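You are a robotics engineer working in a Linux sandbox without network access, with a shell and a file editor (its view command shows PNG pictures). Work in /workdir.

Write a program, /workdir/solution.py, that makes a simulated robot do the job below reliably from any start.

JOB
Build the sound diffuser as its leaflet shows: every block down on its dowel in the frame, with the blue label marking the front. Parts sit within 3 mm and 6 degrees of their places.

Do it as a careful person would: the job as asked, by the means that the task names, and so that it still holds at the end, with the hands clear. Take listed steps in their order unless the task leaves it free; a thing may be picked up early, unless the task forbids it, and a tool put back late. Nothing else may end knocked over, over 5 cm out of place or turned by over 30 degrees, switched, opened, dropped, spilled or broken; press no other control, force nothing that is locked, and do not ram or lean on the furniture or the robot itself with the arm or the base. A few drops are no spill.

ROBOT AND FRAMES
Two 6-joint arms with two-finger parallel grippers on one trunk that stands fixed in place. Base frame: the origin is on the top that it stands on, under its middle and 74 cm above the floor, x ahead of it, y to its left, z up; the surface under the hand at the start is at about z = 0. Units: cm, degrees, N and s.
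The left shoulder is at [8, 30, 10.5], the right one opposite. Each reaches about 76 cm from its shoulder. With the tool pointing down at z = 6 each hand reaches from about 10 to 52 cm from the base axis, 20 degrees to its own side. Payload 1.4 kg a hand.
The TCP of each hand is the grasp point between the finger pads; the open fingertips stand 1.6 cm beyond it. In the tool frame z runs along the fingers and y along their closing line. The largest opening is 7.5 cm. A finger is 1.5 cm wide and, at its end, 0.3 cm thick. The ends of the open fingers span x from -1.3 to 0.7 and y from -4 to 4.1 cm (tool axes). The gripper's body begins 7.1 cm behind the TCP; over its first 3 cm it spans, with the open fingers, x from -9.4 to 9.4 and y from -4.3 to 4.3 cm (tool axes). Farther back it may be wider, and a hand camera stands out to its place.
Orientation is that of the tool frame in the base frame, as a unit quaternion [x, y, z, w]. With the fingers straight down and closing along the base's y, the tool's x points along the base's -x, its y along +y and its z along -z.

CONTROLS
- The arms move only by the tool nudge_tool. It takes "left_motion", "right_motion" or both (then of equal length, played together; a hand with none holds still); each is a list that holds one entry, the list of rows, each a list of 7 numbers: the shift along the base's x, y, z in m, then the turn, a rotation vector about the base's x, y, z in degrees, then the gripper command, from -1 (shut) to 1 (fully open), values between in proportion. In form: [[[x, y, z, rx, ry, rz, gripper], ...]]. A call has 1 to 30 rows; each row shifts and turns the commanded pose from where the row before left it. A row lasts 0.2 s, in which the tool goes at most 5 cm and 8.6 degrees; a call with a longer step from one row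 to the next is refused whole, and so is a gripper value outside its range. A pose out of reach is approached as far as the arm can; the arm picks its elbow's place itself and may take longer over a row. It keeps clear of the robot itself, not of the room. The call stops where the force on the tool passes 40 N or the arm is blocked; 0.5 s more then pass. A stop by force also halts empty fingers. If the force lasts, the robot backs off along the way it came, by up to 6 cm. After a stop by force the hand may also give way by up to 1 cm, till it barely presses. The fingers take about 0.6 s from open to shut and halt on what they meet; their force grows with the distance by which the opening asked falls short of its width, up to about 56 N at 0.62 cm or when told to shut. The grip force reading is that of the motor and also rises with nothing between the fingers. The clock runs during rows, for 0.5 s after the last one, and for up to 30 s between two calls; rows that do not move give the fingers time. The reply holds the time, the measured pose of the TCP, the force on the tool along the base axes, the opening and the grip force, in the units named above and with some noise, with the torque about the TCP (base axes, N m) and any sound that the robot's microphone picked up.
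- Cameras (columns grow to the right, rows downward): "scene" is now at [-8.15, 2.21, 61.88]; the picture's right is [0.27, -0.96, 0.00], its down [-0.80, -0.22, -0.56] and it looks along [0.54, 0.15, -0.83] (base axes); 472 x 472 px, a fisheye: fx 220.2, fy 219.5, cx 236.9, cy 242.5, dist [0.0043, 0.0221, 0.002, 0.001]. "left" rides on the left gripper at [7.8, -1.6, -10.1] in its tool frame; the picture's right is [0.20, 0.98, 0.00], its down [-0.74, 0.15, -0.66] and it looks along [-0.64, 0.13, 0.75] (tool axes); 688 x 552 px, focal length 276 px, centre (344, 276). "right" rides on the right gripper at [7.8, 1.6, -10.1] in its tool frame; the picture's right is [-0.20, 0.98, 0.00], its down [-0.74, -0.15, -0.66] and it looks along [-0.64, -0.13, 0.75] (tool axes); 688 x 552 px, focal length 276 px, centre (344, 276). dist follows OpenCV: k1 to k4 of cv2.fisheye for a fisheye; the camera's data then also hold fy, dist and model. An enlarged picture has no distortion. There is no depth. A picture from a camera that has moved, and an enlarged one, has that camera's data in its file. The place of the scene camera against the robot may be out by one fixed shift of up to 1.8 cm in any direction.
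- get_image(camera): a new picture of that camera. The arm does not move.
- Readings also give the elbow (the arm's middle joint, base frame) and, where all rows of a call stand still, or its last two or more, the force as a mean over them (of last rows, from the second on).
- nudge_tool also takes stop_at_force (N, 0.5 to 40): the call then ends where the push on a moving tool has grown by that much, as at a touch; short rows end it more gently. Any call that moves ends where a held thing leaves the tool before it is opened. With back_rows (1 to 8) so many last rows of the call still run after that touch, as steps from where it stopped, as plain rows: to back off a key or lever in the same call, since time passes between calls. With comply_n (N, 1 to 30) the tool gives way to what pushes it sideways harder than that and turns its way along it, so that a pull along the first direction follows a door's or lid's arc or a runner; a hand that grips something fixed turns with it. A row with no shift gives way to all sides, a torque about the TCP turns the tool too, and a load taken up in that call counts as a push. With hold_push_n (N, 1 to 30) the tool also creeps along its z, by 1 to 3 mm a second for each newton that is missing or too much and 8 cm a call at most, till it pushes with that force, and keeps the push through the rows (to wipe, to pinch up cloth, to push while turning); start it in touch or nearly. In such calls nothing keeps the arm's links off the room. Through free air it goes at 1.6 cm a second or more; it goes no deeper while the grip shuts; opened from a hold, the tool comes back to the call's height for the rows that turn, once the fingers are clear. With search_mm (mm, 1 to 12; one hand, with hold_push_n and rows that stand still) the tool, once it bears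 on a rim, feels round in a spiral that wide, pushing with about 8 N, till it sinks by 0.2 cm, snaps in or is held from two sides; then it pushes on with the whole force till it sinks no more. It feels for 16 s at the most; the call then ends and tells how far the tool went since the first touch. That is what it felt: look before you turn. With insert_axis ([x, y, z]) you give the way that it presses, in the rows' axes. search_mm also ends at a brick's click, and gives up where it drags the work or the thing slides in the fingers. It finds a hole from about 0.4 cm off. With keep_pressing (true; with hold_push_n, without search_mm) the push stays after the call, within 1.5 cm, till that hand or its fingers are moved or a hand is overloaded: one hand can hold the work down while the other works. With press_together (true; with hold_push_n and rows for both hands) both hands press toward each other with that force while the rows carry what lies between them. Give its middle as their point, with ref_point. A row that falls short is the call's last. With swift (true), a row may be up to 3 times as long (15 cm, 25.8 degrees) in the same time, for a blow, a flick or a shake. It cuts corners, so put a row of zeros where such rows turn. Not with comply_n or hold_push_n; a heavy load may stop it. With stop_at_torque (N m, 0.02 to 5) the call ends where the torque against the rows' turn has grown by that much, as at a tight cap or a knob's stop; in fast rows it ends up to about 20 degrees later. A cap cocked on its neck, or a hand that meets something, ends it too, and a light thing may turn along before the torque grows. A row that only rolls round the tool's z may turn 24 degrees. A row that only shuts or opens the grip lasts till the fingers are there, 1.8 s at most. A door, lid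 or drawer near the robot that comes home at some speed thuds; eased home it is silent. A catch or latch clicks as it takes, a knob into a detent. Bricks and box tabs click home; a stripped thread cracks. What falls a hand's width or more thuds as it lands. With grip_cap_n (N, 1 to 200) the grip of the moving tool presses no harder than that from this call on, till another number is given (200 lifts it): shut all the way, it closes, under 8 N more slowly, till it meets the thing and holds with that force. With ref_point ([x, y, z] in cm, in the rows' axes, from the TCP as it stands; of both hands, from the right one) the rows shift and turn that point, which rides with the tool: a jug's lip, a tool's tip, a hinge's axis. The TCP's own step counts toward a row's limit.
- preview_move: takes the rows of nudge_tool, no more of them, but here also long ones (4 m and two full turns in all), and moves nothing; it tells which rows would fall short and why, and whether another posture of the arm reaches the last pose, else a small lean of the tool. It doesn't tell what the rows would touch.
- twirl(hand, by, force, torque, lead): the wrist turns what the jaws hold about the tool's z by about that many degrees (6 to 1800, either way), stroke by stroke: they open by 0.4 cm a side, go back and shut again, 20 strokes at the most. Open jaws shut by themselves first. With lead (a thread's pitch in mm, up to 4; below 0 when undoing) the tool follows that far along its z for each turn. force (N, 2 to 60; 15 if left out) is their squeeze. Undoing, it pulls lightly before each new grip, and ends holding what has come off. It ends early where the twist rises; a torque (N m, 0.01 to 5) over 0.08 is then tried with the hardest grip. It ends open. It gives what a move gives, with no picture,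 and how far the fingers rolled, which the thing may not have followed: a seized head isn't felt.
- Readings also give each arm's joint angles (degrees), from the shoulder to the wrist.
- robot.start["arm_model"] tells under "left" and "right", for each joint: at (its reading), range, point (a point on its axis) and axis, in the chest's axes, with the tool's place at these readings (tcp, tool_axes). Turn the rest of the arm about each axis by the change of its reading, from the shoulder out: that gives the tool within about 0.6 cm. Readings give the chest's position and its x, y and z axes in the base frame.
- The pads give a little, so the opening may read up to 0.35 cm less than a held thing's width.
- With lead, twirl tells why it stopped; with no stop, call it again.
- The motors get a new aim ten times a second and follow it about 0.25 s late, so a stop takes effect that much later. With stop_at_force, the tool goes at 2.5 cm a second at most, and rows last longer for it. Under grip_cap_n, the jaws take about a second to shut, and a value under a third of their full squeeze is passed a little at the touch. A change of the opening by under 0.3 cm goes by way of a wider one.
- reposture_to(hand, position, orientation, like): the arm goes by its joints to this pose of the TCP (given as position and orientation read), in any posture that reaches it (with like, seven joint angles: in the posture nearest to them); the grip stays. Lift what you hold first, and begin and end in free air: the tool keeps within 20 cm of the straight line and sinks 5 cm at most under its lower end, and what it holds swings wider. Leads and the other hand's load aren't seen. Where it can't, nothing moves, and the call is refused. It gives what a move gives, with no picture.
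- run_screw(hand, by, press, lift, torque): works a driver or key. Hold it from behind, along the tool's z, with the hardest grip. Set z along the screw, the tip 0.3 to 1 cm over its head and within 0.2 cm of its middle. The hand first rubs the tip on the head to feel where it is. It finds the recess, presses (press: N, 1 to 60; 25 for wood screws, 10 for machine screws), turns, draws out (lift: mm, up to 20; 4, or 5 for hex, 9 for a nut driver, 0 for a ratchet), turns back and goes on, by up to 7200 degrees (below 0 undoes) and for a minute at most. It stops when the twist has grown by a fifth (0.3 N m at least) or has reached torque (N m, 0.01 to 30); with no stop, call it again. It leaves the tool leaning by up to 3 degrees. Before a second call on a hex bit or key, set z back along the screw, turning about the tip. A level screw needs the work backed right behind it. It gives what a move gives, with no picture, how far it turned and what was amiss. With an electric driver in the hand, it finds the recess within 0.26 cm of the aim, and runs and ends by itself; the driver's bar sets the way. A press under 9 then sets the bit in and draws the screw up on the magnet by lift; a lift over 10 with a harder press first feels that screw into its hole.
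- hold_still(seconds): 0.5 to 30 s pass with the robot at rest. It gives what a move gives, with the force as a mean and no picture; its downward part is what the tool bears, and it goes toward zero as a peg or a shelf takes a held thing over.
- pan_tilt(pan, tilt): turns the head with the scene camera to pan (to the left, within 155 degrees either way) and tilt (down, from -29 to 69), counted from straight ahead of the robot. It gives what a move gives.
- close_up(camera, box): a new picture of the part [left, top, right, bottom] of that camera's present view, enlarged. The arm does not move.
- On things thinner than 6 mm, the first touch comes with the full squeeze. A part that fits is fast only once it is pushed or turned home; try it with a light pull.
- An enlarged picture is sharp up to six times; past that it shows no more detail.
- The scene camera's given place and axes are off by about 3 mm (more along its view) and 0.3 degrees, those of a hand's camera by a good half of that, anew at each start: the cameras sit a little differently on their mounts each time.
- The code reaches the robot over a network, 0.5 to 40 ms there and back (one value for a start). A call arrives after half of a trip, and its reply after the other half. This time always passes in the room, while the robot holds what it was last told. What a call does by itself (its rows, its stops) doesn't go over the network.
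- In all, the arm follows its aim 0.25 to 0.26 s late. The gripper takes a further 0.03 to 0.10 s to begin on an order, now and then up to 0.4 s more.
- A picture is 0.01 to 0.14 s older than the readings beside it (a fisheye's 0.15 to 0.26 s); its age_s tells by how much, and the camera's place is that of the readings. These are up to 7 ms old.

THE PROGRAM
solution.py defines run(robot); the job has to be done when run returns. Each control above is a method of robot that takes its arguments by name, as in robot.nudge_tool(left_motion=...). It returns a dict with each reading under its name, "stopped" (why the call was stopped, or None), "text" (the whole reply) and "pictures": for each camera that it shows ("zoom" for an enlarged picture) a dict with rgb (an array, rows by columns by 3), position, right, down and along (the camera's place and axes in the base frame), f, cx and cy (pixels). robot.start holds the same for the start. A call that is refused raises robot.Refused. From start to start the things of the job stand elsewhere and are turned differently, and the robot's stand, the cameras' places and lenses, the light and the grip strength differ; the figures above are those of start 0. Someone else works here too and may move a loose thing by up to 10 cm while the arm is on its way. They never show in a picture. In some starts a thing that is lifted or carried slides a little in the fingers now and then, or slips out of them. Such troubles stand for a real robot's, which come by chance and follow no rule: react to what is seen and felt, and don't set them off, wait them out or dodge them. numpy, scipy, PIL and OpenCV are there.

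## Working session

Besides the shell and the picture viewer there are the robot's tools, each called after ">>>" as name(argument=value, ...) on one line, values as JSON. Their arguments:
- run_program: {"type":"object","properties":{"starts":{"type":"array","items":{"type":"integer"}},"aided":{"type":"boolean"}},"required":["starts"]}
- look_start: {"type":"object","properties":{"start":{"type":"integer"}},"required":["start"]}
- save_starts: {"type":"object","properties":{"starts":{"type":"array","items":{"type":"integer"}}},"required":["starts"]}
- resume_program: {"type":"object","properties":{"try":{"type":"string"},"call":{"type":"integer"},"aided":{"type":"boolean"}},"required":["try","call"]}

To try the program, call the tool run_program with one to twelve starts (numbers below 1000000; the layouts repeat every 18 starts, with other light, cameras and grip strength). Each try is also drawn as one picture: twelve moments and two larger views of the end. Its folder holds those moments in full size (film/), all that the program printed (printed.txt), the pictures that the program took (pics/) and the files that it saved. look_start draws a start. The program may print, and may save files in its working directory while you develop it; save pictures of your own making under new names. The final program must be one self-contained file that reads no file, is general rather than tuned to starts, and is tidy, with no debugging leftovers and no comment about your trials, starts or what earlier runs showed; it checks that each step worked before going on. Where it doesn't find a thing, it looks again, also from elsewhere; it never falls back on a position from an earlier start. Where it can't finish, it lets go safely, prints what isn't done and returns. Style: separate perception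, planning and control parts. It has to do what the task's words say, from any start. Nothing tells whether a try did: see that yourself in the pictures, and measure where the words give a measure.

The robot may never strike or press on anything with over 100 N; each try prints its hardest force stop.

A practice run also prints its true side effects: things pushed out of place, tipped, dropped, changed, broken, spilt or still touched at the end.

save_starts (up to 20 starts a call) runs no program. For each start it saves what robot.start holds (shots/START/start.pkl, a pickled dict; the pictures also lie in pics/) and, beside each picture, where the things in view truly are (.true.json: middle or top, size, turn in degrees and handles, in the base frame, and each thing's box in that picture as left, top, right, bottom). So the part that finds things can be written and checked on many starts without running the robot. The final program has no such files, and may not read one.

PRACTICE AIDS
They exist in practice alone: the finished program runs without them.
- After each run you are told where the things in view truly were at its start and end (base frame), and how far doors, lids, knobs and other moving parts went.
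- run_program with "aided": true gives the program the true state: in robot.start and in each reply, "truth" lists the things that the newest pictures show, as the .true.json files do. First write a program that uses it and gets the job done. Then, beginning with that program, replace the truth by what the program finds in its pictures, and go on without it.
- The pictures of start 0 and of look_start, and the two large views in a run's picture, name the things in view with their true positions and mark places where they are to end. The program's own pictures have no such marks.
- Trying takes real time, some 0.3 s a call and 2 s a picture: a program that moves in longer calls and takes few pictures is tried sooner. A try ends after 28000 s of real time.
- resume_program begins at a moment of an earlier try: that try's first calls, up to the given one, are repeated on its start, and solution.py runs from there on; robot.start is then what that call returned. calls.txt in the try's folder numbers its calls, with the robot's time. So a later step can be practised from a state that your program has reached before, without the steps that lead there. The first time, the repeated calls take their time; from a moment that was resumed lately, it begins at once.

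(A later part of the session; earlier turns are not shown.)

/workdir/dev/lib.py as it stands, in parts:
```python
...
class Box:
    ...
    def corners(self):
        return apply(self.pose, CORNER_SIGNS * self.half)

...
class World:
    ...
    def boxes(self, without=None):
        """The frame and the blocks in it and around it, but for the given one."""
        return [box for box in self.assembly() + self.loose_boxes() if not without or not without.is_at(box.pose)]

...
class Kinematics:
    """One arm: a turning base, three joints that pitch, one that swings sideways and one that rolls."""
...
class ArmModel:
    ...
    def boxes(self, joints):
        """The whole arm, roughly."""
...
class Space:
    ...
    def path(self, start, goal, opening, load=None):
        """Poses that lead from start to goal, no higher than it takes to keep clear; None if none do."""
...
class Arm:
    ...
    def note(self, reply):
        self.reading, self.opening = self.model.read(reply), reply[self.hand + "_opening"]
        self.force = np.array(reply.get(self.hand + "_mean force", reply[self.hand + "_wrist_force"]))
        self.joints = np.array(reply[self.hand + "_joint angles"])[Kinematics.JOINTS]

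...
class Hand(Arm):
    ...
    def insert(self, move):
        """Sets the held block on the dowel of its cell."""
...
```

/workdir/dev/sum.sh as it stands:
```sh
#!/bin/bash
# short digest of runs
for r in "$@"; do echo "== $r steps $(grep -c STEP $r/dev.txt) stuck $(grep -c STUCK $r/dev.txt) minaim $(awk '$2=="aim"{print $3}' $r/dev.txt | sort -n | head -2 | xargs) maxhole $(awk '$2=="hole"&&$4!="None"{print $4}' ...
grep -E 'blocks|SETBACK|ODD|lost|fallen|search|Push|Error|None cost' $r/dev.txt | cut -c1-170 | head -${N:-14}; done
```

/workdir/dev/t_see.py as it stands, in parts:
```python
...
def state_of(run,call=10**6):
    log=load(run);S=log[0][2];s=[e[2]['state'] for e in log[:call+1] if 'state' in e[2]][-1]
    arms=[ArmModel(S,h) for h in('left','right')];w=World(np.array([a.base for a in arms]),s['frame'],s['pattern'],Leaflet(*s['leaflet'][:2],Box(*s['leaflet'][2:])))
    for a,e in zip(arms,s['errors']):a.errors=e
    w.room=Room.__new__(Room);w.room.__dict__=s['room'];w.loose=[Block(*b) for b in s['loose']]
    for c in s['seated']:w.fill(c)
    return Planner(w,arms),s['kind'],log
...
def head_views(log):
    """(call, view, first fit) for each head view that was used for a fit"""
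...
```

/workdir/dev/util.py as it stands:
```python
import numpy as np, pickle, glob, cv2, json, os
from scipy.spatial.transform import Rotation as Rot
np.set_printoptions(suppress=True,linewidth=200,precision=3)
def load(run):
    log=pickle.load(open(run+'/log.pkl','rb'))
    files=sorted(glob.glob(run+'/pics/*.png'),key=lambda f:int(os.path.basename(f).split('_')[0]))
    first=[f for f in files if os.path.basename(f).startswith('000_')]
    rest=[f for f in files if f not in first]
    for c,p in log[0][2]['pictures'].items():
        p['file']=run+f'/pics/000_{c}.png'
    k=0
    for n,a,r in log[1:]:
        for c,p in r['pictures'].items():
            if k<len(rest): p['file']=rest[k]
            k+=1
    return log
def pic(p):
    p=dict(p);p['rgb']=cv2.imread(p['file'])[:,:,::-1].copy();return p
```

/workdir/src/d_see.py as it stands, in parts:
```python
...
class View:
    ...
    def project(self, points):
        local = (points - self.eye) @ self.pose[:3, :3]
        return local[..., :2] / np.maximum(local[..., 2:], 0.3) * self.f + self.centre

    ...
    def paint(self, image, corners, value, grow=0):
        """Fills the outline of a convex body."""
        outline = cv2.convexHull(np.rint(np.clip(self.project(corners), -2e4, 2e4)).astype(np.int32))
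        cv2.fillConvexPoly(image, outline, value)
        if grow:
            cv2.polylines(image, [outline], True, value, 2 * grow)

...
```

>>> run_program(starts=[102,110,120,107,108,109,112,115,116,118,103,105])

```text
start 102: the program ran to its end; ended at 1778 s after 1292 calls; force stops 0; side effects: none; picture: runs/017_start102/film.png
truly, at the start (base frame, cm): diffuser frame middle [42.9, 8.6, 1.3], turned -89.0 degrees; diffuser block middle [52.3, 28.5, 3.4], turned -93.0 degrees; diffuser block middle [39.9, -6.9, 4.4], turned -95.0 degrees; diffuser block middle [49.6, -6.6, 2.4], turned -78.0 degrees; diffuser block middle [14.1, -4.2, 4.4], turned -68.0 degrees; diffuser block middle [41.0, -13.4, 2.4], turned -72.0 degrees; diffuser block middle [22.5, 0.1, 4.4], turned -57.0 degrees; diffuser block middle [40.8, -19.6, 1.4], turned -97.0 degrees; diffuser block middle [45.8, 26.3, 3.4], turned -95.0 degrees; diffuser block middle [35.0, 37.6, 1.4], turned -73.0 degrees; diffuser block middle [17.0, 26.0, 4.4], turned -134.0 degrees; diffuser block middle [50.9, 38.4, 2.4], turned -113.0 degrees; diffuser block middle [26.4, 28.5, 3.4], turned -99.0 degrees; diffuser block middle [18.7, -18.0, 1.4], turned -178.0 degrees; diffuser block middle [34.0, 30.5, 3.4], turned -107.0 degrees; diffuser block middle [32.9, -26.4, 1.4], turned -76.0 degrees
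truly, at the end (base frame, cm): diffuser frame middle [42.9, 8.6, 1.3], turned -89.0 degrees; diffuser block middle [44.9, 4.7, 4.6], turned -88.0 degrees; diffuser block middle [37.0, 16.2, 2.6], turned 91.0 degrees; diffuser block middle [40.9, 16.3, 5.6], turned -89.0 degrees; diffuser block middle [40.9, 12.4, 3.6], turned -89.0 degrees; diffuser block middle [44.8, 12.5, 5.6], turned 2.0 degrees; diffuser block middle [48.8, 4.9, 3.6], turned -180.0 degrees; diffuser block middle [37.2, 4.7, 5.6], turned 1.0 degrees; diffuser block middle [44.8, 8.6, 2.6], turned -179.0 degrees; diffuser block middle [48.6, 16.4, 4.6], turned -89.0 degrees; diffuser block middle [48.6, 12.6, 2.6], turned -178.0 degrees; diffuser block middle [48.8, 1.0, 5.6], turned -179.0 degrees; diffuser block middle [37.2, 0.8, 3.6], turned -179.0 degrees; diffuser block middle [37.0, 12.4, 4.6], turned -88.0 degrees; diffuser block middle [41.0, 8.5, 4.6], turned -179.0 degrees; diffuser block middle [41.0, 4.7, 2.6], turned -89.0 degrees
Looking again: the block is not between the fingers.
Looking again: the block is not between the fingers.
Looking again: the block lies otherwise than it seemed.
Looking again: the block is not between the fingers.
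Looking again: the block lies otherwise than it seemed.
The diffuser is complete.

start 110: the program ran to its end; ended at 1543 s after 1161 calls; force stops 0; side effects: none; picture: runs/017_start110/film.png
truly, at the start (base frame, cm): diffuser frame middle [36.4, 9.9, 1.3], turned -96.0 degrees; diffuser block middle [50.2, 28.6, 3.4], turned -115.0 degrees; diffuser block middle [25.6, 45.2, 1.4], turned -70.0 degrees; diffuser block middle [41.0, -7.8, 4.4], turned -66.0 degrees; diffuser block middle [47.8, -9.2, 2.4], turned -90.0 degrees; diffuser block middle [14.4, -10.6, 4.4], turned -126.0 degrees; diffuser block middle [38.2, -14.7, 2.4], turned -96.0 degrees; diffuser block middle [20.1, 0.6, 4.4], turned 88.0 degrees; diffuser block middle [25.7, -13.0, 1.4], turned -68.0 degrees; diffuser block middle [30.4, 26.1, 3.4], turned -100.0 degrees; diffuser block middle [35.3, 35.5, 1.4], turned 162.0 degrees; diffuser block middle [19.0, 16.8, 4.4], turned -76.0 degrees; diffuser block middle [48.2, 35.9, 2.4], turned 159.0 degrees; diffuser block middle [14.7, 32.3, 3.4], turned -65.0 degrees; diffuser block middle [18.8, -20.0, 1.4], turned -115.0 degrees; diffuser block middle [23.3, 36.0, 3.4], turned -68.0 degrees
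truly, at the end (base frame, cm): diffuser frame middle [36.4, 9.9, 1.3], turned -96.0 degrees; diffuser block middle [33.7, 2.4, 4.6], turned -95.0 degrees; diffuser block middle [34.1, 6.3, 2.6], turned 175.0 degrees; diffuser block middle [41.4, 1.8, 5.6], turned -6.0 degrees; diffuser block middle [34.8, 14.0, 3.6], turned 85.0 degrees; diffuser block middle [30.3, 6.7, 5.6], turned -5.0 degrees; diffuser block middle [29.8, 2.9, 3.6], turned -95.0 degrees; diffuser block middle [38.7, 13.6, 5.6], turned 175.0 degrees; diffuser block middle [38.2, 9.8, 2.6], turned -6.0 degrees; diffuser block middle [37.9, 5.9, 4.6], turned -95.0 degrees; diffuser block middle [42.5, 13.2, 2.6], turned 174.0 degrees; diffuser block middle [42.2, 9.4, 5.6], turned -6.0 degrees; diffuser block middle [41.7, 5.5, 3.6], turned 85.0 degrees; diffuser block middle [34.4, 10.2, 4.6], turned -95.0 degrees; diffuser block middle [31.3, 18.2, 2.6], turned 84.0 degrees; diffuser block middle [42.9, 17.0, 4.6], turned -5.0 degrees
Looking again: the right arm was stopped on its way.
Looking again: the block is not between the fingers.
Looking again: the block lies otherwise than it seemed.
The diffuser is complete.

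start 120: the program ran to its end; ended at 1761 s after 1217 calls; force stops 0; side effects: none; picture: runs/017_start120/film.png
truly, at the start (base frame, cm): diffuser frame middle [42.9, 8.6, 1.3], turned -89.0 degrees; diffuser block middle [52.3, 28.5, 3.4], turned -93.0 degrees; diffuser block middle [39.9, -6.9, 4.4], turned -95.0 degrees; diffuser block middle [49.6, -6.6, 2.4], turned -78.0 degrees; diffuser block middle [14.1, -4.2, 4.4], turned -68.0 degrees; diffuser block middle [41.0, -13.4, 2.4], turned -72.0 degrees; diffuser block middle [22.5, 0.1, 4.4], turned -57.0 degrees; diffuser block middle [40.8, -19.6, 1.4], turned -97.0 degrees; diffuser block middle [45.8, 26.3, 3.4], turned -95.0 degrees; diffuser block middle [35.0, 37.6, 1.4], turned -73.0 degrees; diffuser block middle [17.0, 26.0, 4.4], turned -134.0 degrees; diffuser block middle [50.9, 38.4, 2.4], turned -113.0 degrees; diffuser block middle [26.4, 28.5, 3.4], turned -99.0 degrees; diffuser block middle [18.7, -18.0, 1.4], turned -178.0 degrees; diffuser block middle [34.0, 30.5, 3.4], turned -107.0 degrees; diffuser block middle [32.9, -26.4, 1.4], turned -76.0 degrees
truly, at the end (base frame, cm): diffuser frame middle [42.9, 8.6, 1.3], turned -89.0 degrees; diffuser block middle [41.1, 0.8, 4.6], turned -89.0 degrees; diffuser block middle [37.0, 16.2, 2.6], turned 92.0 degrees; diffuser block middle [44.8, 12.5, 5.6], turned -89.0 degrees; diffuser block middle [40.9, 12.4, 3.6], turned 1.0 degrees; diffuser block middle [48.7, 8.7, 5.6], turned 2.0 degrees; diffuser block middle [48.8, 4.9, 3.6], turned -179.0 degrees; diffuser block middle [37.2, 4.7, 5.6], turned 2.0 degrees; diffuser block middle [44.8, 8.6, 2.6], turned -178.0 degrees; diffuser block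 middle [37.0, 12.3, 4.6], turned -89.0 degrees; diffuser block middle [48.7, 12.6, 2.6], turned -179.0 degrees; diffuser block middle [48.8, 1.0, 5.6], turned 92.0 degrees; diffuser block middle [37.2, 0.8, 3.6], turned -179.0 degrees; diffuser block middle [48.6, 16.4, 4.6], turned -88.0 degrees; diffuser block middle [44.9, 0.9, 2.6], turned -178.0 degrees; diffuser block middle [44.9, 4.7, 4.6], turned -88.0 degrees
Looking again: the block is not between the fingers.
Looking again: the block is not between the fingers.
The diffuser is complete.

start 107: the program ran to its end; ended at 1564 s after 1163 calls; force stops 0; side effects: none; picture: runs/017_start107/film.png
truly, at the start (base frame, cm): diffuser frame middle [32.9, 1.5, 1.3], turned -170.0 degrees; diffuser block middle [47.0, 19.1, 3.4], turned -134.0 degrees; diffuser block middle [38.1, 33.4, 1.4], turned -143.0 degrees; diffuser block middle [38.2, -13.3, 4.4], turned -92.0 degrees; diffuser block middle [48.0, -14.5, 2.4], turned -81.0 degrees; diffuser block middle [21.0, -25.3, 4.4], turned -106.0 degrees; diffuser block middle [43.2, -25.6, 2.4], turned 151.0 degrees; diffuser block middle [15.0, -11.0, 4.4], turned -99.0 degrees; diffuser block middle [32.1, -20.4, 1.4], turned -119.0 degrees; diffuser block middle [30.6, 16.9, 3.4], turned -102.0 degrees; diffuser block middle [40.7, 25.8, 1.4], turned 154.0 degrees; diffuser block middle [24.8, 19.3, 4.4], turned -89.0 degrees; diffuser block middle [50.2, 27.7, 2.4], turned 63.0 degrees; diffuser block middle [15.2, 11.8, 3.4], turned -66.0 degrees; diffuser block middle [13.8, -27.3, 1.4], turned -91.0 degrees; diffuser block middle [31.8, 23.5, 3.4], turned -98.0 degrees
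truly, at the end (base frame, cm): diffuser frame middle [33.1, 1.3, 1.3], turned -169.0 degrees; diffuser block middle [29.7, -1.3, 4.6], turned -168.0 degrees; diffuser block middle [29.0, 2.5, 2.6], turned 11.0 degrees; diffuser block middle [40.4, 4.6, 5.6], turned -170.0 degrees; diffuser block middle [41.1, 0.9, 3.6], turned -169.0 degrees; diffuser block middle [26.7, -5.8, 5.6], turned 11.0 degrees; diffuser block middle [32.1, 7.0, 3.6], turned -169.0 degrees; diffuser block middle [34.2, -4.4, 5.6], turned -170.0 degrees; diffuser block middle [25.9, -2.0, 2.6], turned -169.0 degrees; diffuser block middle [32.8, 3.2, 4.6], turned -169.0 degrees; diffuser block middle [33.5, -0.6, 2.6], turned 11.0 degrees; diffuser block middle [28.3, 6.3, 5.6], turned -170.0 degrees; diffuser block middle [36.5, 3.9, 3.6], turned 11.0 degrees; diffuser block middle [25.2, 1.8, 4.6], turned -79.0 degrees; diffuser block middle [39.6, 8.5, 2.6], turned -170.0 degrees; diffuser block middle [35.9, 7.7, 4.6], turned -169.0 degrees
Looking again: the block is not between the fingers.
Looking again: the right arm was stopped on its way.
Looking again: the block is not where it was.
Looking again: the right arm was stopped on its way.
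Looking again: the block is not between the fingers.
The diffuser is complete.

start 108: the program ran to its end; ended at 1282 s after 1025 calls; force stops 0; side effects: none; picture: runs/017_start108/film.png
truly, at the start (base frame, cm): diffuser frame middle [38.4, 19.6, 1.3], turned -94.0 degrees; diffuser block middle [46.2, 36.4, 3.4], turned -77.0 degrees; diffuser block middle [21.8, 53.8, 1.4], turned 26.0 degrees; diffuser block middle [38.8, 3.8, 4.4], turned -105.0 degrees; diffuser block middle [46.6, 3.1, 2.4], turned -74.0 degrees; diffuser block middle [18.0, -4.0, 4.4], turned -71.0 degrees; diffuser block middle [38.2, -3.8, 2.4], turned -85.0 degrees; diffuser block middle [20.7, 3.2, 4.4], turned -70.0 degrees; diffuser block middle [24.7, -3.6, 1.4], turned 124.0 degrees; diffuser block middle [23.3, 26.0, 3.4], turned -90.0 degrees; diffuser block middle [31.2, 35.9, 1.4], turned -73.0 degrees; diffuser block middle [18.4, 34.7, 4.4], turned -76.0 degrees; diffuser block middle [46.5, 42.9, 2.4], turned -124.0 degrees; diffuser block middle [16.4, 41.6, 3.4], turned -83.0 degrees; diffuser block middle [25.9, -13.5, 1.4], turned -117.0 degrees; diffuser block middle [26.3, 42.2, 3.4], turned -106.0 degrees
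truly, at the end (base frame, cm): diffuser frame middle [38.4, 19.6, 1.3], turned -94.0 degrees; diffuser block middle [40.1, 15.7, 4.6], turned -97.0 degrees; diffuser block middle [36.3, 15.9, 2.6], turned 176.0 degrees; diffuser block middle [44.2, 19.2, 5.6], turned -96.0 degrees; diffuser block middle [44.0, 15.4, 3.6], turned -94.0 degrees; diffuser block middle [32.4, 16.1, 5.6], turned -3.0 degrees; diffuser block middle [36.7, 23.6, 3.6], turned -4.0 degrees; diffuser block middle [43.7, 11.6, 5.6], turned -4.0 degrees; diffuser block middle [33.1, 27.7, 2.6], turned 176.0 degrees; diffuser block middle [44.7, 27.0, 4.6], turned -3.0 degrees; diffuser block middle [40.4, 19.5, 2.6], turned -4.0 degrees; diffuser block middle [40.6, 23.3, 5.6], turned 177.0 degrees; diffuser block middle [32.1, 12.3, 3.6], turned 176.0 degrees; diffuser block middle [36.0, 12.0, 4.6], turned 176.0 degrees; diffuser block middle [44.5, 23.1, 2.6], turned -94.0 degrees; diffuser block middle [33.0, 23.8, 4.6], turned 176.0 degrees
The diffuser is complete.

start 109: the program ran to its end; ended at 1316 s after 1050 calls; force stops 0; side effects: none; picture: runs/017_start109/film.png
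truly, at the start (base frame, cm): diffuser frame middle [33.4, 10.8, 1.3], turned -94.0 degrees; diffuser block middle [42.9, 27.5, 3.4], turned -87.0 degrees; diffuser block middle [18.6, 34.9, 1.4], turned -69.0 degrees; diffuser block middle [34.2, -5.7, 4.4], turned -76.0 degrees; diffuser block middle [41.2, -7.1, 2.4], turned -56.0 degrees; diffuser block middle [9.7, -7.0, 4.4], turned -93.0 degrees; diffuser block middle [40.6, -13.7, 2.4], turned -85.0 degrees; diffuser block middle [16.9, -9.9, 4.4], turned -92.0 degrees; diffuser block middle [34.3, -11.7, 1.4], turned -94.0 degrees; diffuser block middle [26.8, 27.8, 3.4], turned -91.0 degrees; diffuser block middle [39.3, 37.8, 1.4], turned -66.0 degrees; diffuser block middle [18.3, 27.3, 4.4], turned -83.0 degrees; diffuser block middle [50.7, 34.8, 2.4], turned -93.0 degrees; diffuser block middle [26.6, 41.9, 3.4], turned -110.0 degrees; diffuser block middle [15.8, -21.8, 1.4], turned -93.0 degrees; diffuser block middle [29.0, 34.1, 3.4], turned -90.0 degrees
truly, at the end (base frame, cm): diffuser frame middle [33.4, 10.8, 1.3], turned -94.0 degrees; diffuser block middle [30.9, 3.3, 4.6], turned -4.0 degrees; diffuser block middle [31.1, 7.1, 2.6], turned 175.0 degrees; diffuser block middle [39.2, 10.4, 5.6], turned -4.0 degrees; diffuser block middle [31.8, 14.8, 3.6], turned -94.0 degrees; diffuser block middle [27.3, 7.4, 5.6], turned -3.0 degrees; diffuser block middle [38.9, 6.6, 3.6], turned -95.0 degrees; diffuser block middle [32.0, 18.6, 5.6], turned -94.0 degrees; diffuser block middle [35.3, 10.7, 2.6], turned 175.0 degrees; diffuser block middle [35.0, 6.8, 4.6], turned -92.0 degrees; diffuser block middle [39.4, 14.2, 2.6], turned 176.0 degrees; diffuser block middle [35.6, 14.5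, 5.6], turned -5.0 degrees; diffuser block middle [27.0, 3.6, 3.6], turned 87.0 degrees; diffuser block middle [27.9, 15.1, 4.6], turned -94.0 degrees; diffuser block middle [28.2, 19.0, 2.6], turned -4.0 degrees; diffuser block middle [39.8, 18.1, 4.6], turned 176.0 degrees
Looking again: the block is not where it was.
The diffuser is complete.

start 112: the program ran to its end; ended at 1315 s after 1068 calls; force stops 0; side effects: none; picture: runs/017_start112/film.png
truly, at the start (base frame, cm): diffuser frame middle [35.7, 8.6, 1.3], turned -83.0 degrees; diffuser block middle [47.1, 26.4, 3.4], turned -97.0 degrees; diffuser block middle [34.0, 35.7, 1.4], turned -88.0 degrees; diffuser block middle [38.5, -7.5, 4.4], turned -78.0 degrees; diffuser block middle [53.2, -7.7, 2.4], turned -86.0 degrees; diffuser block middle [18.9, -5.0, 4.4], turned -102.0 degrees; diffuser block middle [46.9, -17.4, 2.4], turned -116.0 degrees; diffuser block middle [18.6, 2.0, 4.4], turned -64.0 degrees; diffuser block middle [40.0, -19.4, 1.4], turned -116.0 degrees; diffuser block middle [31.5, 24.4, 3.4], turned -91.0 degrees; diffuser block middle [40.0, 34.7, 1.4], turned -95.0 degrees; diffuser block middle [22.7, 25.2, 4.4], turned -64.0 degrees; diffuser block middle [47.3, 36.1, 2.4], turned -94.0 degrees; diffuser block middle [16.0, 22.9, 3.4], turned 33.0 degrees; diffuser block middle [18.7, -23.8, 1.4], turned -49.0 degrees; diffuser block middle [25.7, 32.3, 3.4], turned 142.0 degrees
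truly, at the end (base frame, cm): diffuser frame middle [35.7, 8.6, 1.3], turned -83.0 degrees; diffuser block middle [38.2, 5.0, 4.6], turned -79.0 degrees; diffuser block middle [40.9, 13.1, 2.6], turned -82.0 degrees; diffuser block middle [42.5, 1.7, 5.6], turned -83.0 degrees; diffuser block middle [33.3, 12.1, 3.6], turned 7.0 degrees; diffuser block middle [41.5, 9.3, 5.6], turned 8.0 degrees; diffuser block middle [31.0, 0.2, 3.6], turned -82.0 degrees; diffuser block middle [37.2, 12.7, 5.6], turned 7.0 degrees; diffuser block middle [29.0, 15.5, 2.6], turned 6.0 degrees; diffuser block middle [34.8, 0.7, 4.6], turned -82.0 degrees; diffuser block middle [37.6, 8.9, 2.6], turned -172.0 degrees; diffuser block middle [32.8, 16.0, 5.6], turned -83.0 degrees; diffuser block middle [30.0, 7.9, 3.6], turned -173.0 degrees; diffuser block middle [29.6, 11.7, 4.6], turned 8.0 degrees; diffuser block middle [38.6, 1.2, 2.6], turned 98.0 degrees; diffuser block middle [40.4, 17.0, 4.6], turned 97.0 degrees
The diffuser is complete.

start 115: the program ran to its end; ended at 1295 s after 1042 calls; force stops 0; side effects: none; picture: runs/017_start115/film.png
truly, at the start (base frame, cm): diffuser frame middle [38.1, 3.9, 1.3], turned -89.0 degrees; diffuser block middle [47.8, 19.2, 3.4], turned -57.0 degrees; diffuser block middle [38.4, -12.7, 4.4], turned -97.0 degrees; diffuser block middle [46.3, -17.1, 2.4], turned -87.0 degrees; diffuser block middle [20.2, -18.8, 4.4], turned -77.0 degrees; diffuser block middle [40.7, -24.4, 2.4], turned -83.0 degrees; diffuser block middle [17.3, -1.0, 4.4], turned -109.0 degrees; diffuser block middle [30.6, -19.1, 1.4], turned -94.0 degrees; diffuser block middle [20.8, 8.6, 3.4], turned 44.0 degrees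; diffuser block middle [36.7, 33.3, 1.4], turned -96.0 degrees; diffuser block middle [22.1, 19.2, 4.4], turned 98.0 degrees; diffuser block middle [47.1, 34.0, 2.4], turned -65.0 degrees; diffuser block middle [22.5, 27.7, 3.4], turned -101.0 degrees; diffuser block middle [21.5, -25.4, 1.4], turned -52.0 degrees; diffuser block middle [29.3, 21.5, 3.4], turned -87.0 degrees; diffuser block middle [31.0, -30.1, 1.4], turned -117.0 degrees
truly, at the end (base frame, cm): diffuser frame middle [38.1, 3.9, 1.3], turned -89.0 degrees; diffuser block middle [40.1, 0.1, 4.6], turned -93.0 degrees; diffuser block middle [32.2, 11.5, 2.6], turned -179.0 degrees; diffuser block middle [32.3, -0.1, 5.6], turned -89.0 degrees; diffuser block middle [36.1, 7.7, 3.6], turned -179.0 degrees; diffuser block middle [44.0, -3.7, 5.6], turned -90.0 degrees; diffuser block middle [44.0, 0.1, 3.6], turned -90.0 degrees; diffuser block middle [43.9, 3.9, 5.6], turned 0.0 degrees; diffuser block middle [40.0, 3.9, 2.6], turned -179.0 degrees; diffuser block middle [36.3, -3.9, 4.6], turned -1.0 degrees; diffuser block middle [43.8, 7.8, 2.6], turned -180.0 degrees; diffuser block middle [36.1, 11.5, 5.6], turned 91.0 degrees; diffuser block middle [32.3, 3.8, 3.6], turned -179.0 degrees; diffuser block middle [43.8, 11.7, 4.6], turned -179.0 degrees; diffuser block middle [40.1, -3.8, 2.6], turned 90.0 degrees; diffuser block middle [32.3, 7.6, 4.6], turned -90.0 degrees
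Looking again: the block has slid too far in the fingers.
The diffuser is complete.

start 116: the program ran to its end; ended at 1255 s after 997 calls; force stops 0; side effects: none; picture: runs/017_start116/film.png
truly, at the start (base frame, cm): diffuser frame middle [37.4, 18.9, 1.3], turned -103.0 degrees; diffuser block middle [48.3, 36.8, 3.4], turned -88.0 degrees; diffuser block middle [23.1, 51.1, 1.4], turned -94.0 degrees; diffuser block middle [40.6, 1.8, 4.4], turned -176.0 degrees; diffuser block middle [53.1, 5.4, 2.4], turned -104.0 degrees; diffuser block middle [18.6, 5.8, 4.4], turned 6.0 degrees; diffuser block middle [44.1, -9.0, 2.4], turned -98.0 degrees; diffuser block middle [20.5, 13.1, 4.4], turned -80.0 degrees; diffuser block middle [32.3, -5.5, 1.4], turned -88.0 degrees; diffuser block middle [24.3, 37.3, 3.4], turned -103.0 degrees; diffuser block middle [39.8, 47.7, 1.4], turned -94.0 degrees; diffuser block middle [17.9, 33.0, 4.4], turned -77.0 degrees; diffuser block middle [46.2, 46.4, 2.4], turned 131.0 degrees; diffuser block middle [13.1, 40.0, 3.4], turned -60.0 degrees; diffuser block middle [16.4, -10.7, 1.4], turned -161.0 degrees; diffuser block middle [32.6, 44.8, 3.4], turned -60.0 degrees
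truly, at the end (base frame, cm): diffuser frame middle [37.4, 18.9, 1.3], turned -103.0 degrees; diffuser block middle [33.8, 11.8, 4.6], turned -102.0 degrees; diffuser block middle [34.7, 15.6, 2.6], turned 78.0 degrees; diffuser block middle [37.2, 26.8, 5.6], turned 168.0 degrees; diffuser block middle [42.2, 13.9, 3.6], turned -103.0 degrees; diffuser block middle [43.1, 17.6, 5.6], turned 76.0 degrees; diffuser block middle [36.3, 23.1, 3.6], turned -102.0 degrees; diffuser block middle [41.4, 10.1, 5.6], turned -12.0 degrees; diffuser block middle [37.6, 11.0, 2.6], turned -102.0 degrees; diffuser block middle [44.7, 25.2, 4.6], turned -102.0 degrees; diffuser block middle [33.4, 27.7, 2.6], turned 167.0 degrees; diffuser block middle [40.2, 22.2, 5.6], turned -12.0 degrees; diffuser block middle [30.0, 12.6, 3.6], turned 78.0 degrees; diffuser block middle [32.6, 23.9, 4.6], turned 77.0 degrees; diffuser block middle [39.2, 18.5, 2.6], turned -12.0 degrees; diffuser block middle [38.4, 14.7, 4.6], turned -101.0 degrees
The diffuser is complete.

start 118: the program ran to its end; ended at 1569 s after 1210 calls; force stops 0; side effects: none; picture: runs/017_start118/film.png
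truly, at the start (base frame, cm): diffuser frame middle [36.2, 10.3, 1.3], turned 106.0 degrees; diffuser block middle [46.2, 27.5, 3.4], turned 174.0 degrees; diffuser block middle [39.1, -7.7, 4.4], turned -86.0 degrees; diffuser block middle [47.2, -8.0, 2.4], turned -82.0 degrees; diffuser block middle [12.8, -3.1, 4.4], turned -72.0 degrees; diffuser block middle [40.6, -17.9, 2.4], turned -61.0 degrees; diffuser block middle [23.5, -9.5, 4.4], turned -76.0 degrees; diffuser block middle [34.4, -16.0, 1.4], turned -97.0 degrees; diffuser block middle [33.1, 29.1, 3.4], turned -93.0 degrees; diffuser block middle [39.1, 37.5, 1.4], turned -98.0 degrees; diffuser block middle [25.2, 27.6, 4.4], turned -88.0 degrees; diffuser block middle [46.5, 36.6, 2.4], turned -79.0 degrees; diffuser block middle [12.6, 21.6, 3.4], turned -81.0 degrees; diffuser block middle [11.4, -10.0, 1.4], turned 75.0 degrees; diffuser block middle [28.9, 36.0, 3.4], turned -76.0 degrees; diffuser block middle [44.1, -26.5, 1.4], turned -71.0 degrees
truly, at the end (base frame, cm): diffuser frame middle [36.2, 9.9, 1.3], turned 107.0 degrees; diffuser block middle [35.7, 17.8, 4.6], turned -164.0 degrees; diffuser block middle [32.0, 16.7, 2.6], turned 107.0 degrees; diffuser block middle [35.5, 5.6, 5.6], turned -73.0 degrees; diffuser block middle [39.1, 6.8, 3.6], turned 107.0 degrees; diffuser block middle [30.7, 8.2, 5.6], turned -71.0 degrees; diffuser block middle [36.6, 1.9, 3.6], turned -73.0 degrees; diffuser block middle [28.4, 15.5, 5.6], turned -73.0 degrees; diffuser block middle [36.8, 14.1, 2.6], turned -73.0 degrees; diffuser block middle [32.9, 0.8, 4.6], turned 18.0 degrees; diffuser block middle [43.9, 4.2, 2.6], turned -163.0 degrees; diffuser block middle [40.6, 15.2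, 5.6], turned 17.0 degrees; diffuser block middle [29.5, 11.9, 3.6], turned 107.0 degrees; diffuser block middle [38.0, 10.5, 4.6], turned 19.0 degrees; diffuser block middle [34.4, 9.3, 2.6], turned -163.0 degrees; diffuser block middle [33.2, 12.9, 4.6], turned -164.0 degrees
Looking again: the block is not between the fingers.
Looking again: the block is not where it was.
Looking again: the block has slid too far in the fingers.
Looking again: the block is not where it was.
Looking again: the block is not between the fingers.
The diffuser is complete.

start 103: the program ran to its end; ended at 1264 s after 1004 calls; force stops 0; side effects: none; picture: runs/017_start103/film.png
truly, at the start (base frame, cm): diffuser frame middle [38.3, 19.1, 1.3], turned -14.0 degrees; diffuser block middle [49.1, 37.5, 3.4], turned -76.0 degrees; diffuser block middle [22.5, 54.7, 1.4], turned -146.0 degrees; diffuser block middle [38.7, 1.3, 4.4], turned -86.0 degrees; diffuser block middle [46.9, 0.6, 2.4], turned -111.0 degrees; diffuser block middle [18.1, -5.9, 4.4], turned -52.0 degrees; diffuser block middle [46.6, -7.2, 2.4], turned -83.0 degrees; diffuser block middle [20.0, 4.5, 4.4], turned -120.0 degrees; diffuser block middle [26.7, -3.8, 1.4], turned -88.0 degrees; diffuser block middle [25.4, 35.2, 3.4], turned -105.0 degrees; diffuser block middle [34.7, 48.4, 1.4], turned -63.0 degrees; diffuser block middle [17.8, 31.8, 4.4], turned 109.0 degrees; diffuser block middle [52.7, 44.9, 2.4], turned -143.0 degrees; diffuser block middle [14.4, 38.4, 3.4], turned -93.0 degrees; diffuser block middle [18.9, -12.5, 1.4], turned -101.0 degrees; diffuser block middle [34.0, 41.6, 3.4], turned -110.0 degrees
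truly, at the end (base frame, cm): diffuser frame middle [38.3, 19.1, 1.3], turned -14.0 degrees; diffuser block middle [37.8, 17.2, 4.6], turned -104.0 degrees; diffuser block middle [35.9, 25.6, 2.6], turned 165.0 degrees; diffuser block middle [47.2, 22.8, 5.6], turned -104.0 degrees; diffuser block middle [44.4, 11.6, 3.6], turned -104.0 degrees; diffuser block middle [35.0, 21.8, 5.6], turned -14.0 degrees; diffuser block middle [43.4, 23.8, 3.6], turned -14.0 degrees; diffuser block middle [30.4, 19.1, 5.6], turned -104.0 degrees; diffuser block middle [46.2, 19.1, 2.6], turned -104.0 degrees; diffuser block middle [42.5, 20.0, 4.6], turned 166.0 degrees; diffuser block middle [38.7, 20.9, 2.6], turned 76.0 degrees; diffuser block middle [39.7, 24.7, 5.6], turned 75.0 degrees; diffuser block middle [34.1, 18.1, 3.6], turned 166.0 degrees; diffuser block middle [33.1, 14.4, 4.6], turned 166.0 degrees; diffuser block middle [29.4, 15.3, 2.6], turned -104.0 degrees; diffuser block middle [32.2, 26.5, 4.6], turned -103.0 degrees
Looking again: the block is not where it was.
Looking again: the block is not between the fingers.
The diffuser is complete.

start 105: the program ran to its end; ended at 1360 s after 1091 calls; force stops 0; side effects: none; picture: runs/017_start105/film.png
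truly, at the start (base frame, cm): diffuser frame middle [37.9, 0.9, 1.3], turned -92.0 degrees; diffuser block middle [47.2, 18.9, 3.4], turned -86.0 degrees; diffuser block middle [28.3, 38.0, 1.4], turned -61.0 degrees; diffuser block middle [39.6, -15.9, 4.4], turned -71.0 degrees; diffuser block middle [47.4, -23.0, 2.4], turned -89.0 degrees; diffuser block middle [13.6, -14.5, 4.4], turned 52.0 degrees; diffuser block middle [40.0, -25.4, 2.4], turned -55.0 degrees; diffuser block middle [22.8, -10.5, 4.4], turned -107.0 degrees; diffuser block middle [23.0, -24.1, 1.4], turned 125.0 degrees; diffuser block middle [24.7, 16.0, 3.4], turned -84.0 degrees; diffuser block middle [37.5, 27.2, 1.4], turned -128.0 degrees; diffuser block middle [16.0, 11.0, 4.4], turned -61.0 degrees; diffuser block middle [48.5, 29.5, 2.4], turned -84.0 degrees; diffuser block middle [13.1, 19.1, 3.4], turned 158.0 degrees; diffuser block middle [16.0, -21.4, 1.4], turned -94.0 degrees; diffuser block middle [26.8, 22.6, 3.4], turned -82.0 degrees
truly, at the end (base frame, cm): diffuser frame middle [37.9, 0.9, 1.3], turned -92.0 degrees; diffuser block middle [43.9, 8.4, 4.6], turned -91.0 degrees; diffuser block middle [43.7, 4.5, 2.6], turned 178.0 degrees; diffuser block middle [43.4, -6.9, 5.6], turned -91.0 degrees; diffuser block middle [31.8, -6.7, 3.6], turned -93.0 degrees; diffuser block middle [43.6, 0.7, 5.6], turned 180.0 degrees; diffuser block middle [43.6, -3.2, 3.6], turned -1.0 degrees; diffuser block middle [36.2, 8.7, 5.6], turned -2.0 degrees; diffuser block middle [35.8, -2.9, 2.6], turned -92.0 degrees; diffuser block middle [32.2, 4.9, 4.6], turned -91.0 degrees; diffuser block middle [39.8, 0.9, 2.6], turned 179.0 degrees; diffuser block middle [32.0,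 -2.8, 5.6], turned -92.0 degrees; diffuser block middle [32.1, 1.1, 3.6], turned -92.0 degrees; diffuser block middle [36.0, 0.9, 4.6], turned 178.0 degrees; diffuser block middle [32.4, 8.8, 2.6], turned 178.0 degrees; diffuser block middle [39.7, -3.0, 4.6], turned -1.0 degrees
Looking again: the block is not between the fingers.
The diffuser is complete.
```

```bash
cd /workdir; ls runs/017_start102 runs/017_start102/film; N=16 dev/sum.sh runs/017_start{102,110,120,107,118,115} | grep -v 'hand search' | cut -c1-190; N=0 dev/sum.sh runs/017_start{108,109,112,116,103,105}
```

```text
runs/017_start102:
calls.txt
dev.txt
film
film.png
log.pkl
pics
printed.txt
solution.py

runs/017_start102/film:
00_0s.png
01_61s.png
02_106s.png
03_177s.png
04_269s.png
05_434s.png
06_603s.png
07_882s.png
08_1031s.png
09_1267s.png
10_1479s.png
11_1778s.png
== runs/017_start102 steps 31 stuck 2 minaim 0.61 0.75 maxhole 3.3 4.6 1292 real time 1602 cpu 106
22 blocks 19 [44.03  8.59] -89.1334357360689 [0.72 0.73 0.74]
87 lost 0 [15.61 35.54  1.35] 0.26 0.5 0.65
93 fallen [(0, [43.6, 0.9, 4.0], 4, 0.08, 0.55), (0, [45.2, 0.9, 4.4], 60, 0.03, 0.62), (0, [46.1, 1.7, 4.5], 51, -0.02, 0.71)]
93 fallen [(0, [41.5, 0.9, 3.8], 3, 0.4, 0.38), (0, [43.4, 0.9, 4.3], 70, 0.05, 0.55), (0, [46.0, 1.0, 4.1], 23, -0.05, 0.71)]
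95 fallen []
99 fallen []
104 fallen [(0, [15.1, 36.4, 1.4], 0, 0.52, 0.0), (0, [15.9, 33.9, 1.9], 90, 0.42, 0.0), (0, [14.9, 38.6, 1.4], 0, 0.39, 0.0)]
142 lost 0 [16.08 35.56  1.34] 0.26 0.53 0.76
148 fallen [(0, [41.4, 0.8, 3.8], 4, 0.41, 0.38), (0, [43.6, 0.9, 4.1], 4, 0.05, 0.57), (0, [34.5, 13.4, 4.5], 53, -0.02, 0.75)]
== runs/017_start110 steps 28 stuck 0 minaim 0.66 0.77 maxhole 0.1 7.6 1161 real time 1402 cpu 79
22 blocks 20 [35.66  9.31] -95.46463552193661 [0.67 0.68 0.68]
207 STEP Move right cream [ 18.2  -20.68   1.39] 0 None cost 2.3 tilt 0 z 2.1
433 STEP Move right orange [47.06 -9.84  2.43] 0 None cost 3.9 tilt 8 z 4.1
697 STEP Move left black [18.36 16.24  4.38] 0 None cost 1.1 tilt 8 z 8.1
719 STEP Move left black [17.71 12.13  4.39] 0 None cost 1.1 tilt 8 z 8.1
741 STEP Move right red [13.9  31.71  3.43] 0 None cost 6.6 tilt 56 z 5.8
743 ODD {'right hand out of reach, approached as far as the arm can': 'row 12 (row 12: the arm would meet the other arm; short by 0.3 cm and 0.0 degrees)'}
743 SETBACK the right arm was stopped on its way
749 STEP Move left red [13.9  31.71  3.43] 0 None cost 7.8 tilt 24 z 6.9
760 ODD {'stopped': 'stopped in row 21 (left hand): the held thing left the tool; the commanded pose is now the measured one', 'stopped in row 21 (left hand)': 'the held 
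760 SETBACK the block is not between the fingers
772 fallen [(2, [57.6, 1.4, 9.7], 29, 0.35, 0.0), (2, [58.0, 3.5, 9.8], 31, 0.33, 0.0)]
772 fallen [(2, [32.7, 31.9, 1.9], 90, 0.97, 0.0), (2, [32.7, 31.9, 1.9], 90, 0.97, 0.0), (2, [32.7, 31.9, 1.9], 90, 0.97, 0.0)]
773 STEP Move left red [32.68 31.86  1.87] 90 None cost 2.1 tilt 48 z 2.8
775 SETBACK the block lies otherwise than it seemed
781 STEP Move left red [32.67 31.84  1.87] 90 None cost 6.0 tilt 16 z 3.0
== runs/017_start120 steps 27 stuck 1 minaim 0.5 0.84 maxhole 0.3 0.3 1217 real time 1561 cpu 136
22 blocks 19 [42.22  7.56] -89.1596636274475 [0.71 0.72 0.73]
49 lost 0 [13.97 35.08  1.38] 0.23 0.54 0.75
55 fallen [(0, [45.6, -0.0, 4.0], 45, 0.17, 0.62), (0, [45.9, 0.3, 3.8], 48, -0.09, 0.82), (0, [44.2, 0.4, 5.5], 67, -0.13, 0.82)]
55 fallen [(0, [43.7, -0.5, 4.4], 94, -0.02, 0.71), (0, [45.5, 4.0, 3.9], 46, -0.03, 0.62), (0, [43.6, -0.0, 4.3], 60, -0.06, 0.62)]
58 fallen []
61 fallen []
64 fallen []
98 lost 0 [14.39 34.95  1.37] 0.23 0.56 0.85
104 fallen [(0, [39.7, -0.1, 3.7], 4, 0.24, 0.56), (0, [43.5, -0.1, 4.2], 11, 0.02, 0.64), (0, [43.3, -0.5, 4.5], 94, 0.0, 0.68)]
104 fallen [(0, [40.1, -0.1, 4.6], 50, 0.68, 0.18), (0, [40.9, -0.0, 4.8], 28, 0.15, 0.5), (0, [41.3, -0.0, 4.4], 84, 0.14, 0.5)]
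104 STEP Move left cream [40.13 -0.06  4.59] 50 None cost 6.2 tilt 9 z 6.9
== runs/017_start107 steps 31 stuck 1 minaim 0.1 0.81 maxhole 0.3 0.6 1163 real time 1401 cpu 98
12 blocks 20 [33.21  0.36] -170.37331345165418 [0.7  0.7  0.74]
45 ODD {'stopped': 'stopped in row 22 (left hand): the held thing left the tool; the commanded pose is now the measured one', 'stopped in row 22 (left hand)': 'the held t
45 SETBACK the block is not between the fingers
56 fallen [(0, [27.1, 2.9, 2.7], 0, 0.78, 0.08), (0, [27.2, 2.9, 2.5], 1, 0.78, 0.08), (0, [27.3, 2.9, 2.4], 1, 0.77, 0.08)]
56 STEP Move left cream [27.15  2.89  2.68] 0 None cost 2.5 tilt 8 z 4.2
244 STEP Move right black [ 21.3  -26.38   4.37] 0 None cost 1.6 tilt 8 z 8.1
267 STEP Push right cream [ 14.03 -28.3    1.4 ] 0 0 cost 8.2 tilt 48 z 2.0
279 lost 0 [ 13.16 -23.38   1.4 ] 0.04 0.48 0.94
285 STEP Push right cream [ 12.06 -24.82   1.39] 0 0 cost 7.6 tilt 36 z 2.1
298 STEP Move right black [ 15.29 -11.99   4.38] 0 None cost 1.1 tilt 8 z 8.1
322 STEP Move right cream [  9.56 -20.49   1.39] 0 None cost 2.5 tilt 24 z 2.0
324 ODD {'right hand out of reach, approached as far as the arm can': "row 3 (row 3: the arm would meet the robot's body; short by 0.8 cm and 2.0 degrees)"}
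324 SETBACK the right arm was stopped on its way
330 STEP Move left cream [  9.56 -20.49   1.39] 0 None cost 4.6 tilt 48 z 2.7
333 SETBACK the block is not where it was
345 STEP Move right cream [ 10.15 -20.97   1.4 ] 0 None cost 3.1 tilt 8 z 2.1
== runs/017_start118 steps 29 stuck 0 minaim 0.0 0.44 maxhole 0.2 0.3 1210 real time 1470 cpu 89
22 blocks 20 [35.65 11.02] 106.32976345798906 [0.7  0.7  0.71]
93 ODD {'stopped': 'stopped in row 21 (left hand): the held thing left the tool; the commanded pose is now the measured one', 'stopped in row 21 (left hand)': 'the held t
93 SETBACK the block is not between the fingers
106 fallen [(0, [31.3, 10.8, 3.8], 81, 0.78, 0.0), (0, [31.2, 10.7, 4.0], 72, 0.78, 0.0), (0, [31.3, 10.8, 3.8], 82, 0.78, 0.0)]
106 STEP Move left cream [31.29 10.83  3.83] 81 None cost 3.7 tilt 57 z 4.7
137 SETBACK the block is not where it was
150 fallen [(0, [31.5, 2.1, 4.4], 92, 0.25, 0.38), (0, [34.0, 2.2, 3.9], 77, 0.15, 0.39), (0, [26.5, 17.1, 4.4], 69, 0.07, 0.67)]
150 fallen [(0, [10.9, 10.7, 1.9], 90, 0.83, 0.0), (0, [10.9, 10.7, 1.9], 90, 0.83, 0.0), (0, [10.9, 10.7, 1.9], 90, 0.83, 0.0)]
267 STEP Move left cream [10.91 10.7   1.88] 90 None cost 4.5 tilt 40 z 3.7
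521 SETBACK the block has slid too far in the fingers
523 STEP Move right orange [38.5   7.35  9.96] 5 None cost 1.2 tilt 29 z 13.7
635 SETBACK the block is not where it was
804 STEP Move right red [12.16 22.45  3.38] 0 None cost 2.2 tilt 48 z 5.8
831 lost 2 [16.  12.   3.4] 0.06 0.41 1.0
847 ODD {'stopped': 'stopped in row 12 (left hand): the held thing left the tool; the commanded pose is now the measured one', 'heard': 'thud', 'stopped in row 12 (left h
847 SETBACK the block is not between the fingers
== runs/017_start115 steps 23 stuck 1 minaim 0.81 0.83 maxhole 0.2 0.3 1042 real time 1222 cpu 57
12 blocks 19 [38.65  4.17] -89.30617480468172 [0.69 0.69 0.72]
203 STEP Move left cream [13.34 36.42  1.5 ] 0 None cost 5.8 tilt 32 z 2.1
230 lost 0 [26.  38.   1.4] 0.28 0.67 1.0
444 SETBACK the block has slid too far in the fingers
446 STEP Move right orange [36.55  7.88 10.32] 4 None cost 1.0 tilt 20 z 13.3
== runs/017_start108 steps 21 stuck 3 minaim 0.82 0.82 maxhole 0.3 0.4 1025 real time 1236 cpu 53
== runs/017_start109 steps 22 stuck 4 minaim 0.0 0.84 maxhole 0.1 0.2 1050 real time 1270 cpu 63
== runs/017_start112 steps 22 stuck 4 minaim 0.62 0.84 maxhole 0.5 0.6 1068 real time 1273 cpu 57
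== runs/017_start116 steps 21 stuck 2 minaim 0.79 0.83 maxhole 0.3 0.3 997 real time 1218 cpu 53
== runs/017_start103 steps 22 stuck 0 minaim 0.0 0.8 maxhole 0.2 0.3 1004 real time 1171 cpu 57
== runs/017_start105 steps 22 stuck 2 minaim 0.79 0.82 maxhole 0.2 0.3 1091 real time 1310 cpu 60
```

View /workdir/runs/017_start102/film.png

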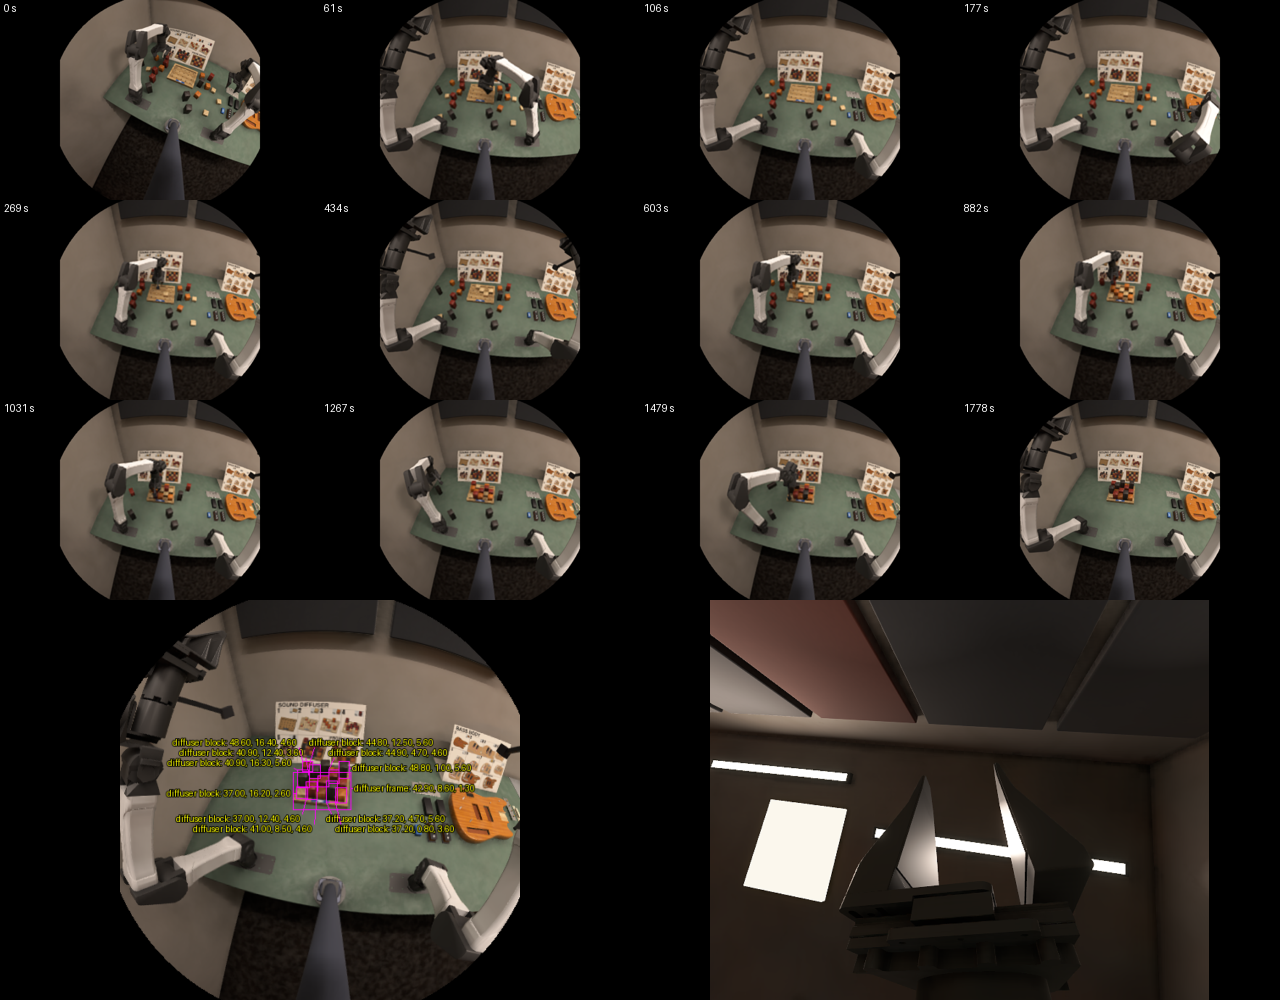

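```bash
cd /workdir; awk '$1>=90 && $1<=175' runs/017_start120/dev.txt | grep -vE 'sink|  frame|FOOT|held' | cut -c1-170 | head -40
cat > dev/headview.py <<'E'
# headview.py (run call x y half)... : crops of head views around a table point, with the mask of the parked arms
import sys;sys.path.insert(0,'dev')
from t_see import *
ims=[];A=sys.argv[1:]
for run,call,x,y,h in zip(*[iter(A)]*5):
    call=int(call);P,_,log=state_of(run,call+25)
    i,mk,f=[t for t in head_views(log) if t[0]<=call][-1];v=mk();im=(255*(v.rgb[:,:,::-1]/255)**.7).astype(np.uint8)
    for a in P.arms:
        j=[e[2][a.hand+'_joint angles'] for e in log[:i] if a.hand+'_joint angles' in e[2]][-1]
        for b in a.boxes(np.array(j)[Kinematics.JOINTS]):v.paint(v.usable,b.corners(),0)
    u=v.project(np.array([float(x),float(y),2]));r=int(float(h)*v.f/65);s=500/(2*r)
    M=np.float32([[s,0,250-s*u[0]],[0,s,250-s*u[1]]]);im=cv2.warpAffine(im,M,(500,500),flags=cv2.INTER_CUBIC);m=cv2.warpAffine(v.usable,M,(500,500))
    im[cv2.morphologyEx(m,cv2.MORPH_GRADIENT,np.ones((2,2)))>0]=(255,128,0);cv2.putText(im,f'{run[-3:]} {i}',(3,14),0,.5,(0,255,255));ims.append(im)
ims+=[0*ims[0]]*(-len(ims)%3)
cv2.imwrite('v/a.png',np.vstack([np.hstack(ims[i:i+3]) for i in range(0,len(ims),3)]))
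E
python3 dev/headview.py runs/017_start102 93 12 33 12 runs/017_start120 55 12 33 12 runs/017_start120 104 41 2 10
```

```text
96 frame 0.91 [0.   0.01 0.  ]
98 lost 0 [14.39 34.95  1.37] 0.23 0.56 0.85
104 fallen [(0, [39.7, -0.1, 3.7], 4, 0.24, 0.56), (0, [43.5, -0.1, 4.2], 11, 0.02, 0.64), (0, [43.3, -0.5, 4.5], 94, 0.0, 0.68)]
104 fallen [(0, [40.1, -0.1, 4.6], 50, 0.68, 0.18), (0, [40.9, -0.0, 4.8], 28, 0.15, 0.5), (0, [41.3, -0.0, 4.4], 84, 0.14, 0.5)]
104 STEP Move left cream [40.13 -0.06  4.59] 50 None cost 6.2 tilt 9 z 6.9
106 aim 0.5 [-0.06 -0.05  0.21 -1.17 -0.88 -0.74]
106 hole 0 None None
111 at 0.26 [-0.04  0.08  0.04 -0.04  0.    0.79] [-0.06  0.1   0.18 -0.12  0.01  0.8 ]
112 closed 0.0
112 SETBACK the block is not between the fingers
117 frame 0.91 [ 0. -0. -0.]
125 fallen [(0, [39.3, -0.1, 4.3], 88, 0.31, 0.44), (0, [41.4, -0.1, 4.7], 61, 0.12, 0.56), (0, [43.5, -0.0, 4.4], 59, 0.11, 0.56)]
125 fallen [(0, [39.7, -0.1, 3.9], 4, 0.41, 0.38), (0, [39.8, -0.1, 3.8], 20, 0.37, 0.38), (0, [41.3, -0.1, 4.4], 85, 0.11, 0.55)]
127 fallen []
127 hand search [0]
130 hand search []
131 STEP Move left cream [34.4  36.57  1.39] 0 (1, 3) cost 3.6 tilt 20 z 2.9
134 aim 0.91 [-0.05  0.37 -0.16  0.1   0.24 -0.82]
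134 hole 0 -0.0 None
138 at 0.88 [0.01 0.02 0.04 0.14 0.06 0.1 ] [ 0.01  0.08  0.06  0.5   0.12 -0.28]
139 closed 3.66
164 frame 0.89 [-0. -0.  0.]
166 lost 0 [14.13 34.86  1.33] 0.27 0.59 0.77
172 fallen [(0, [39.2, -0.1, 4.2], 73, 0.23, 0.5), (0, [43.2, -0.0, 4.7], 59, 0.13, 0.56), (0, [42.6, -0.1, 4.1], 98, 0.1, 0.56)]
172 fallen [(0, [39.8, -0.1, 3.9], 4, 0.39, 0.38), (0, [39.8, -0.1, 3.8], 4, 0.38, 0.38), (0, [44.2, 4.4, 4.5], 47, 0.16, 0.46)]
174 fallen []
174 hand search [0]
```

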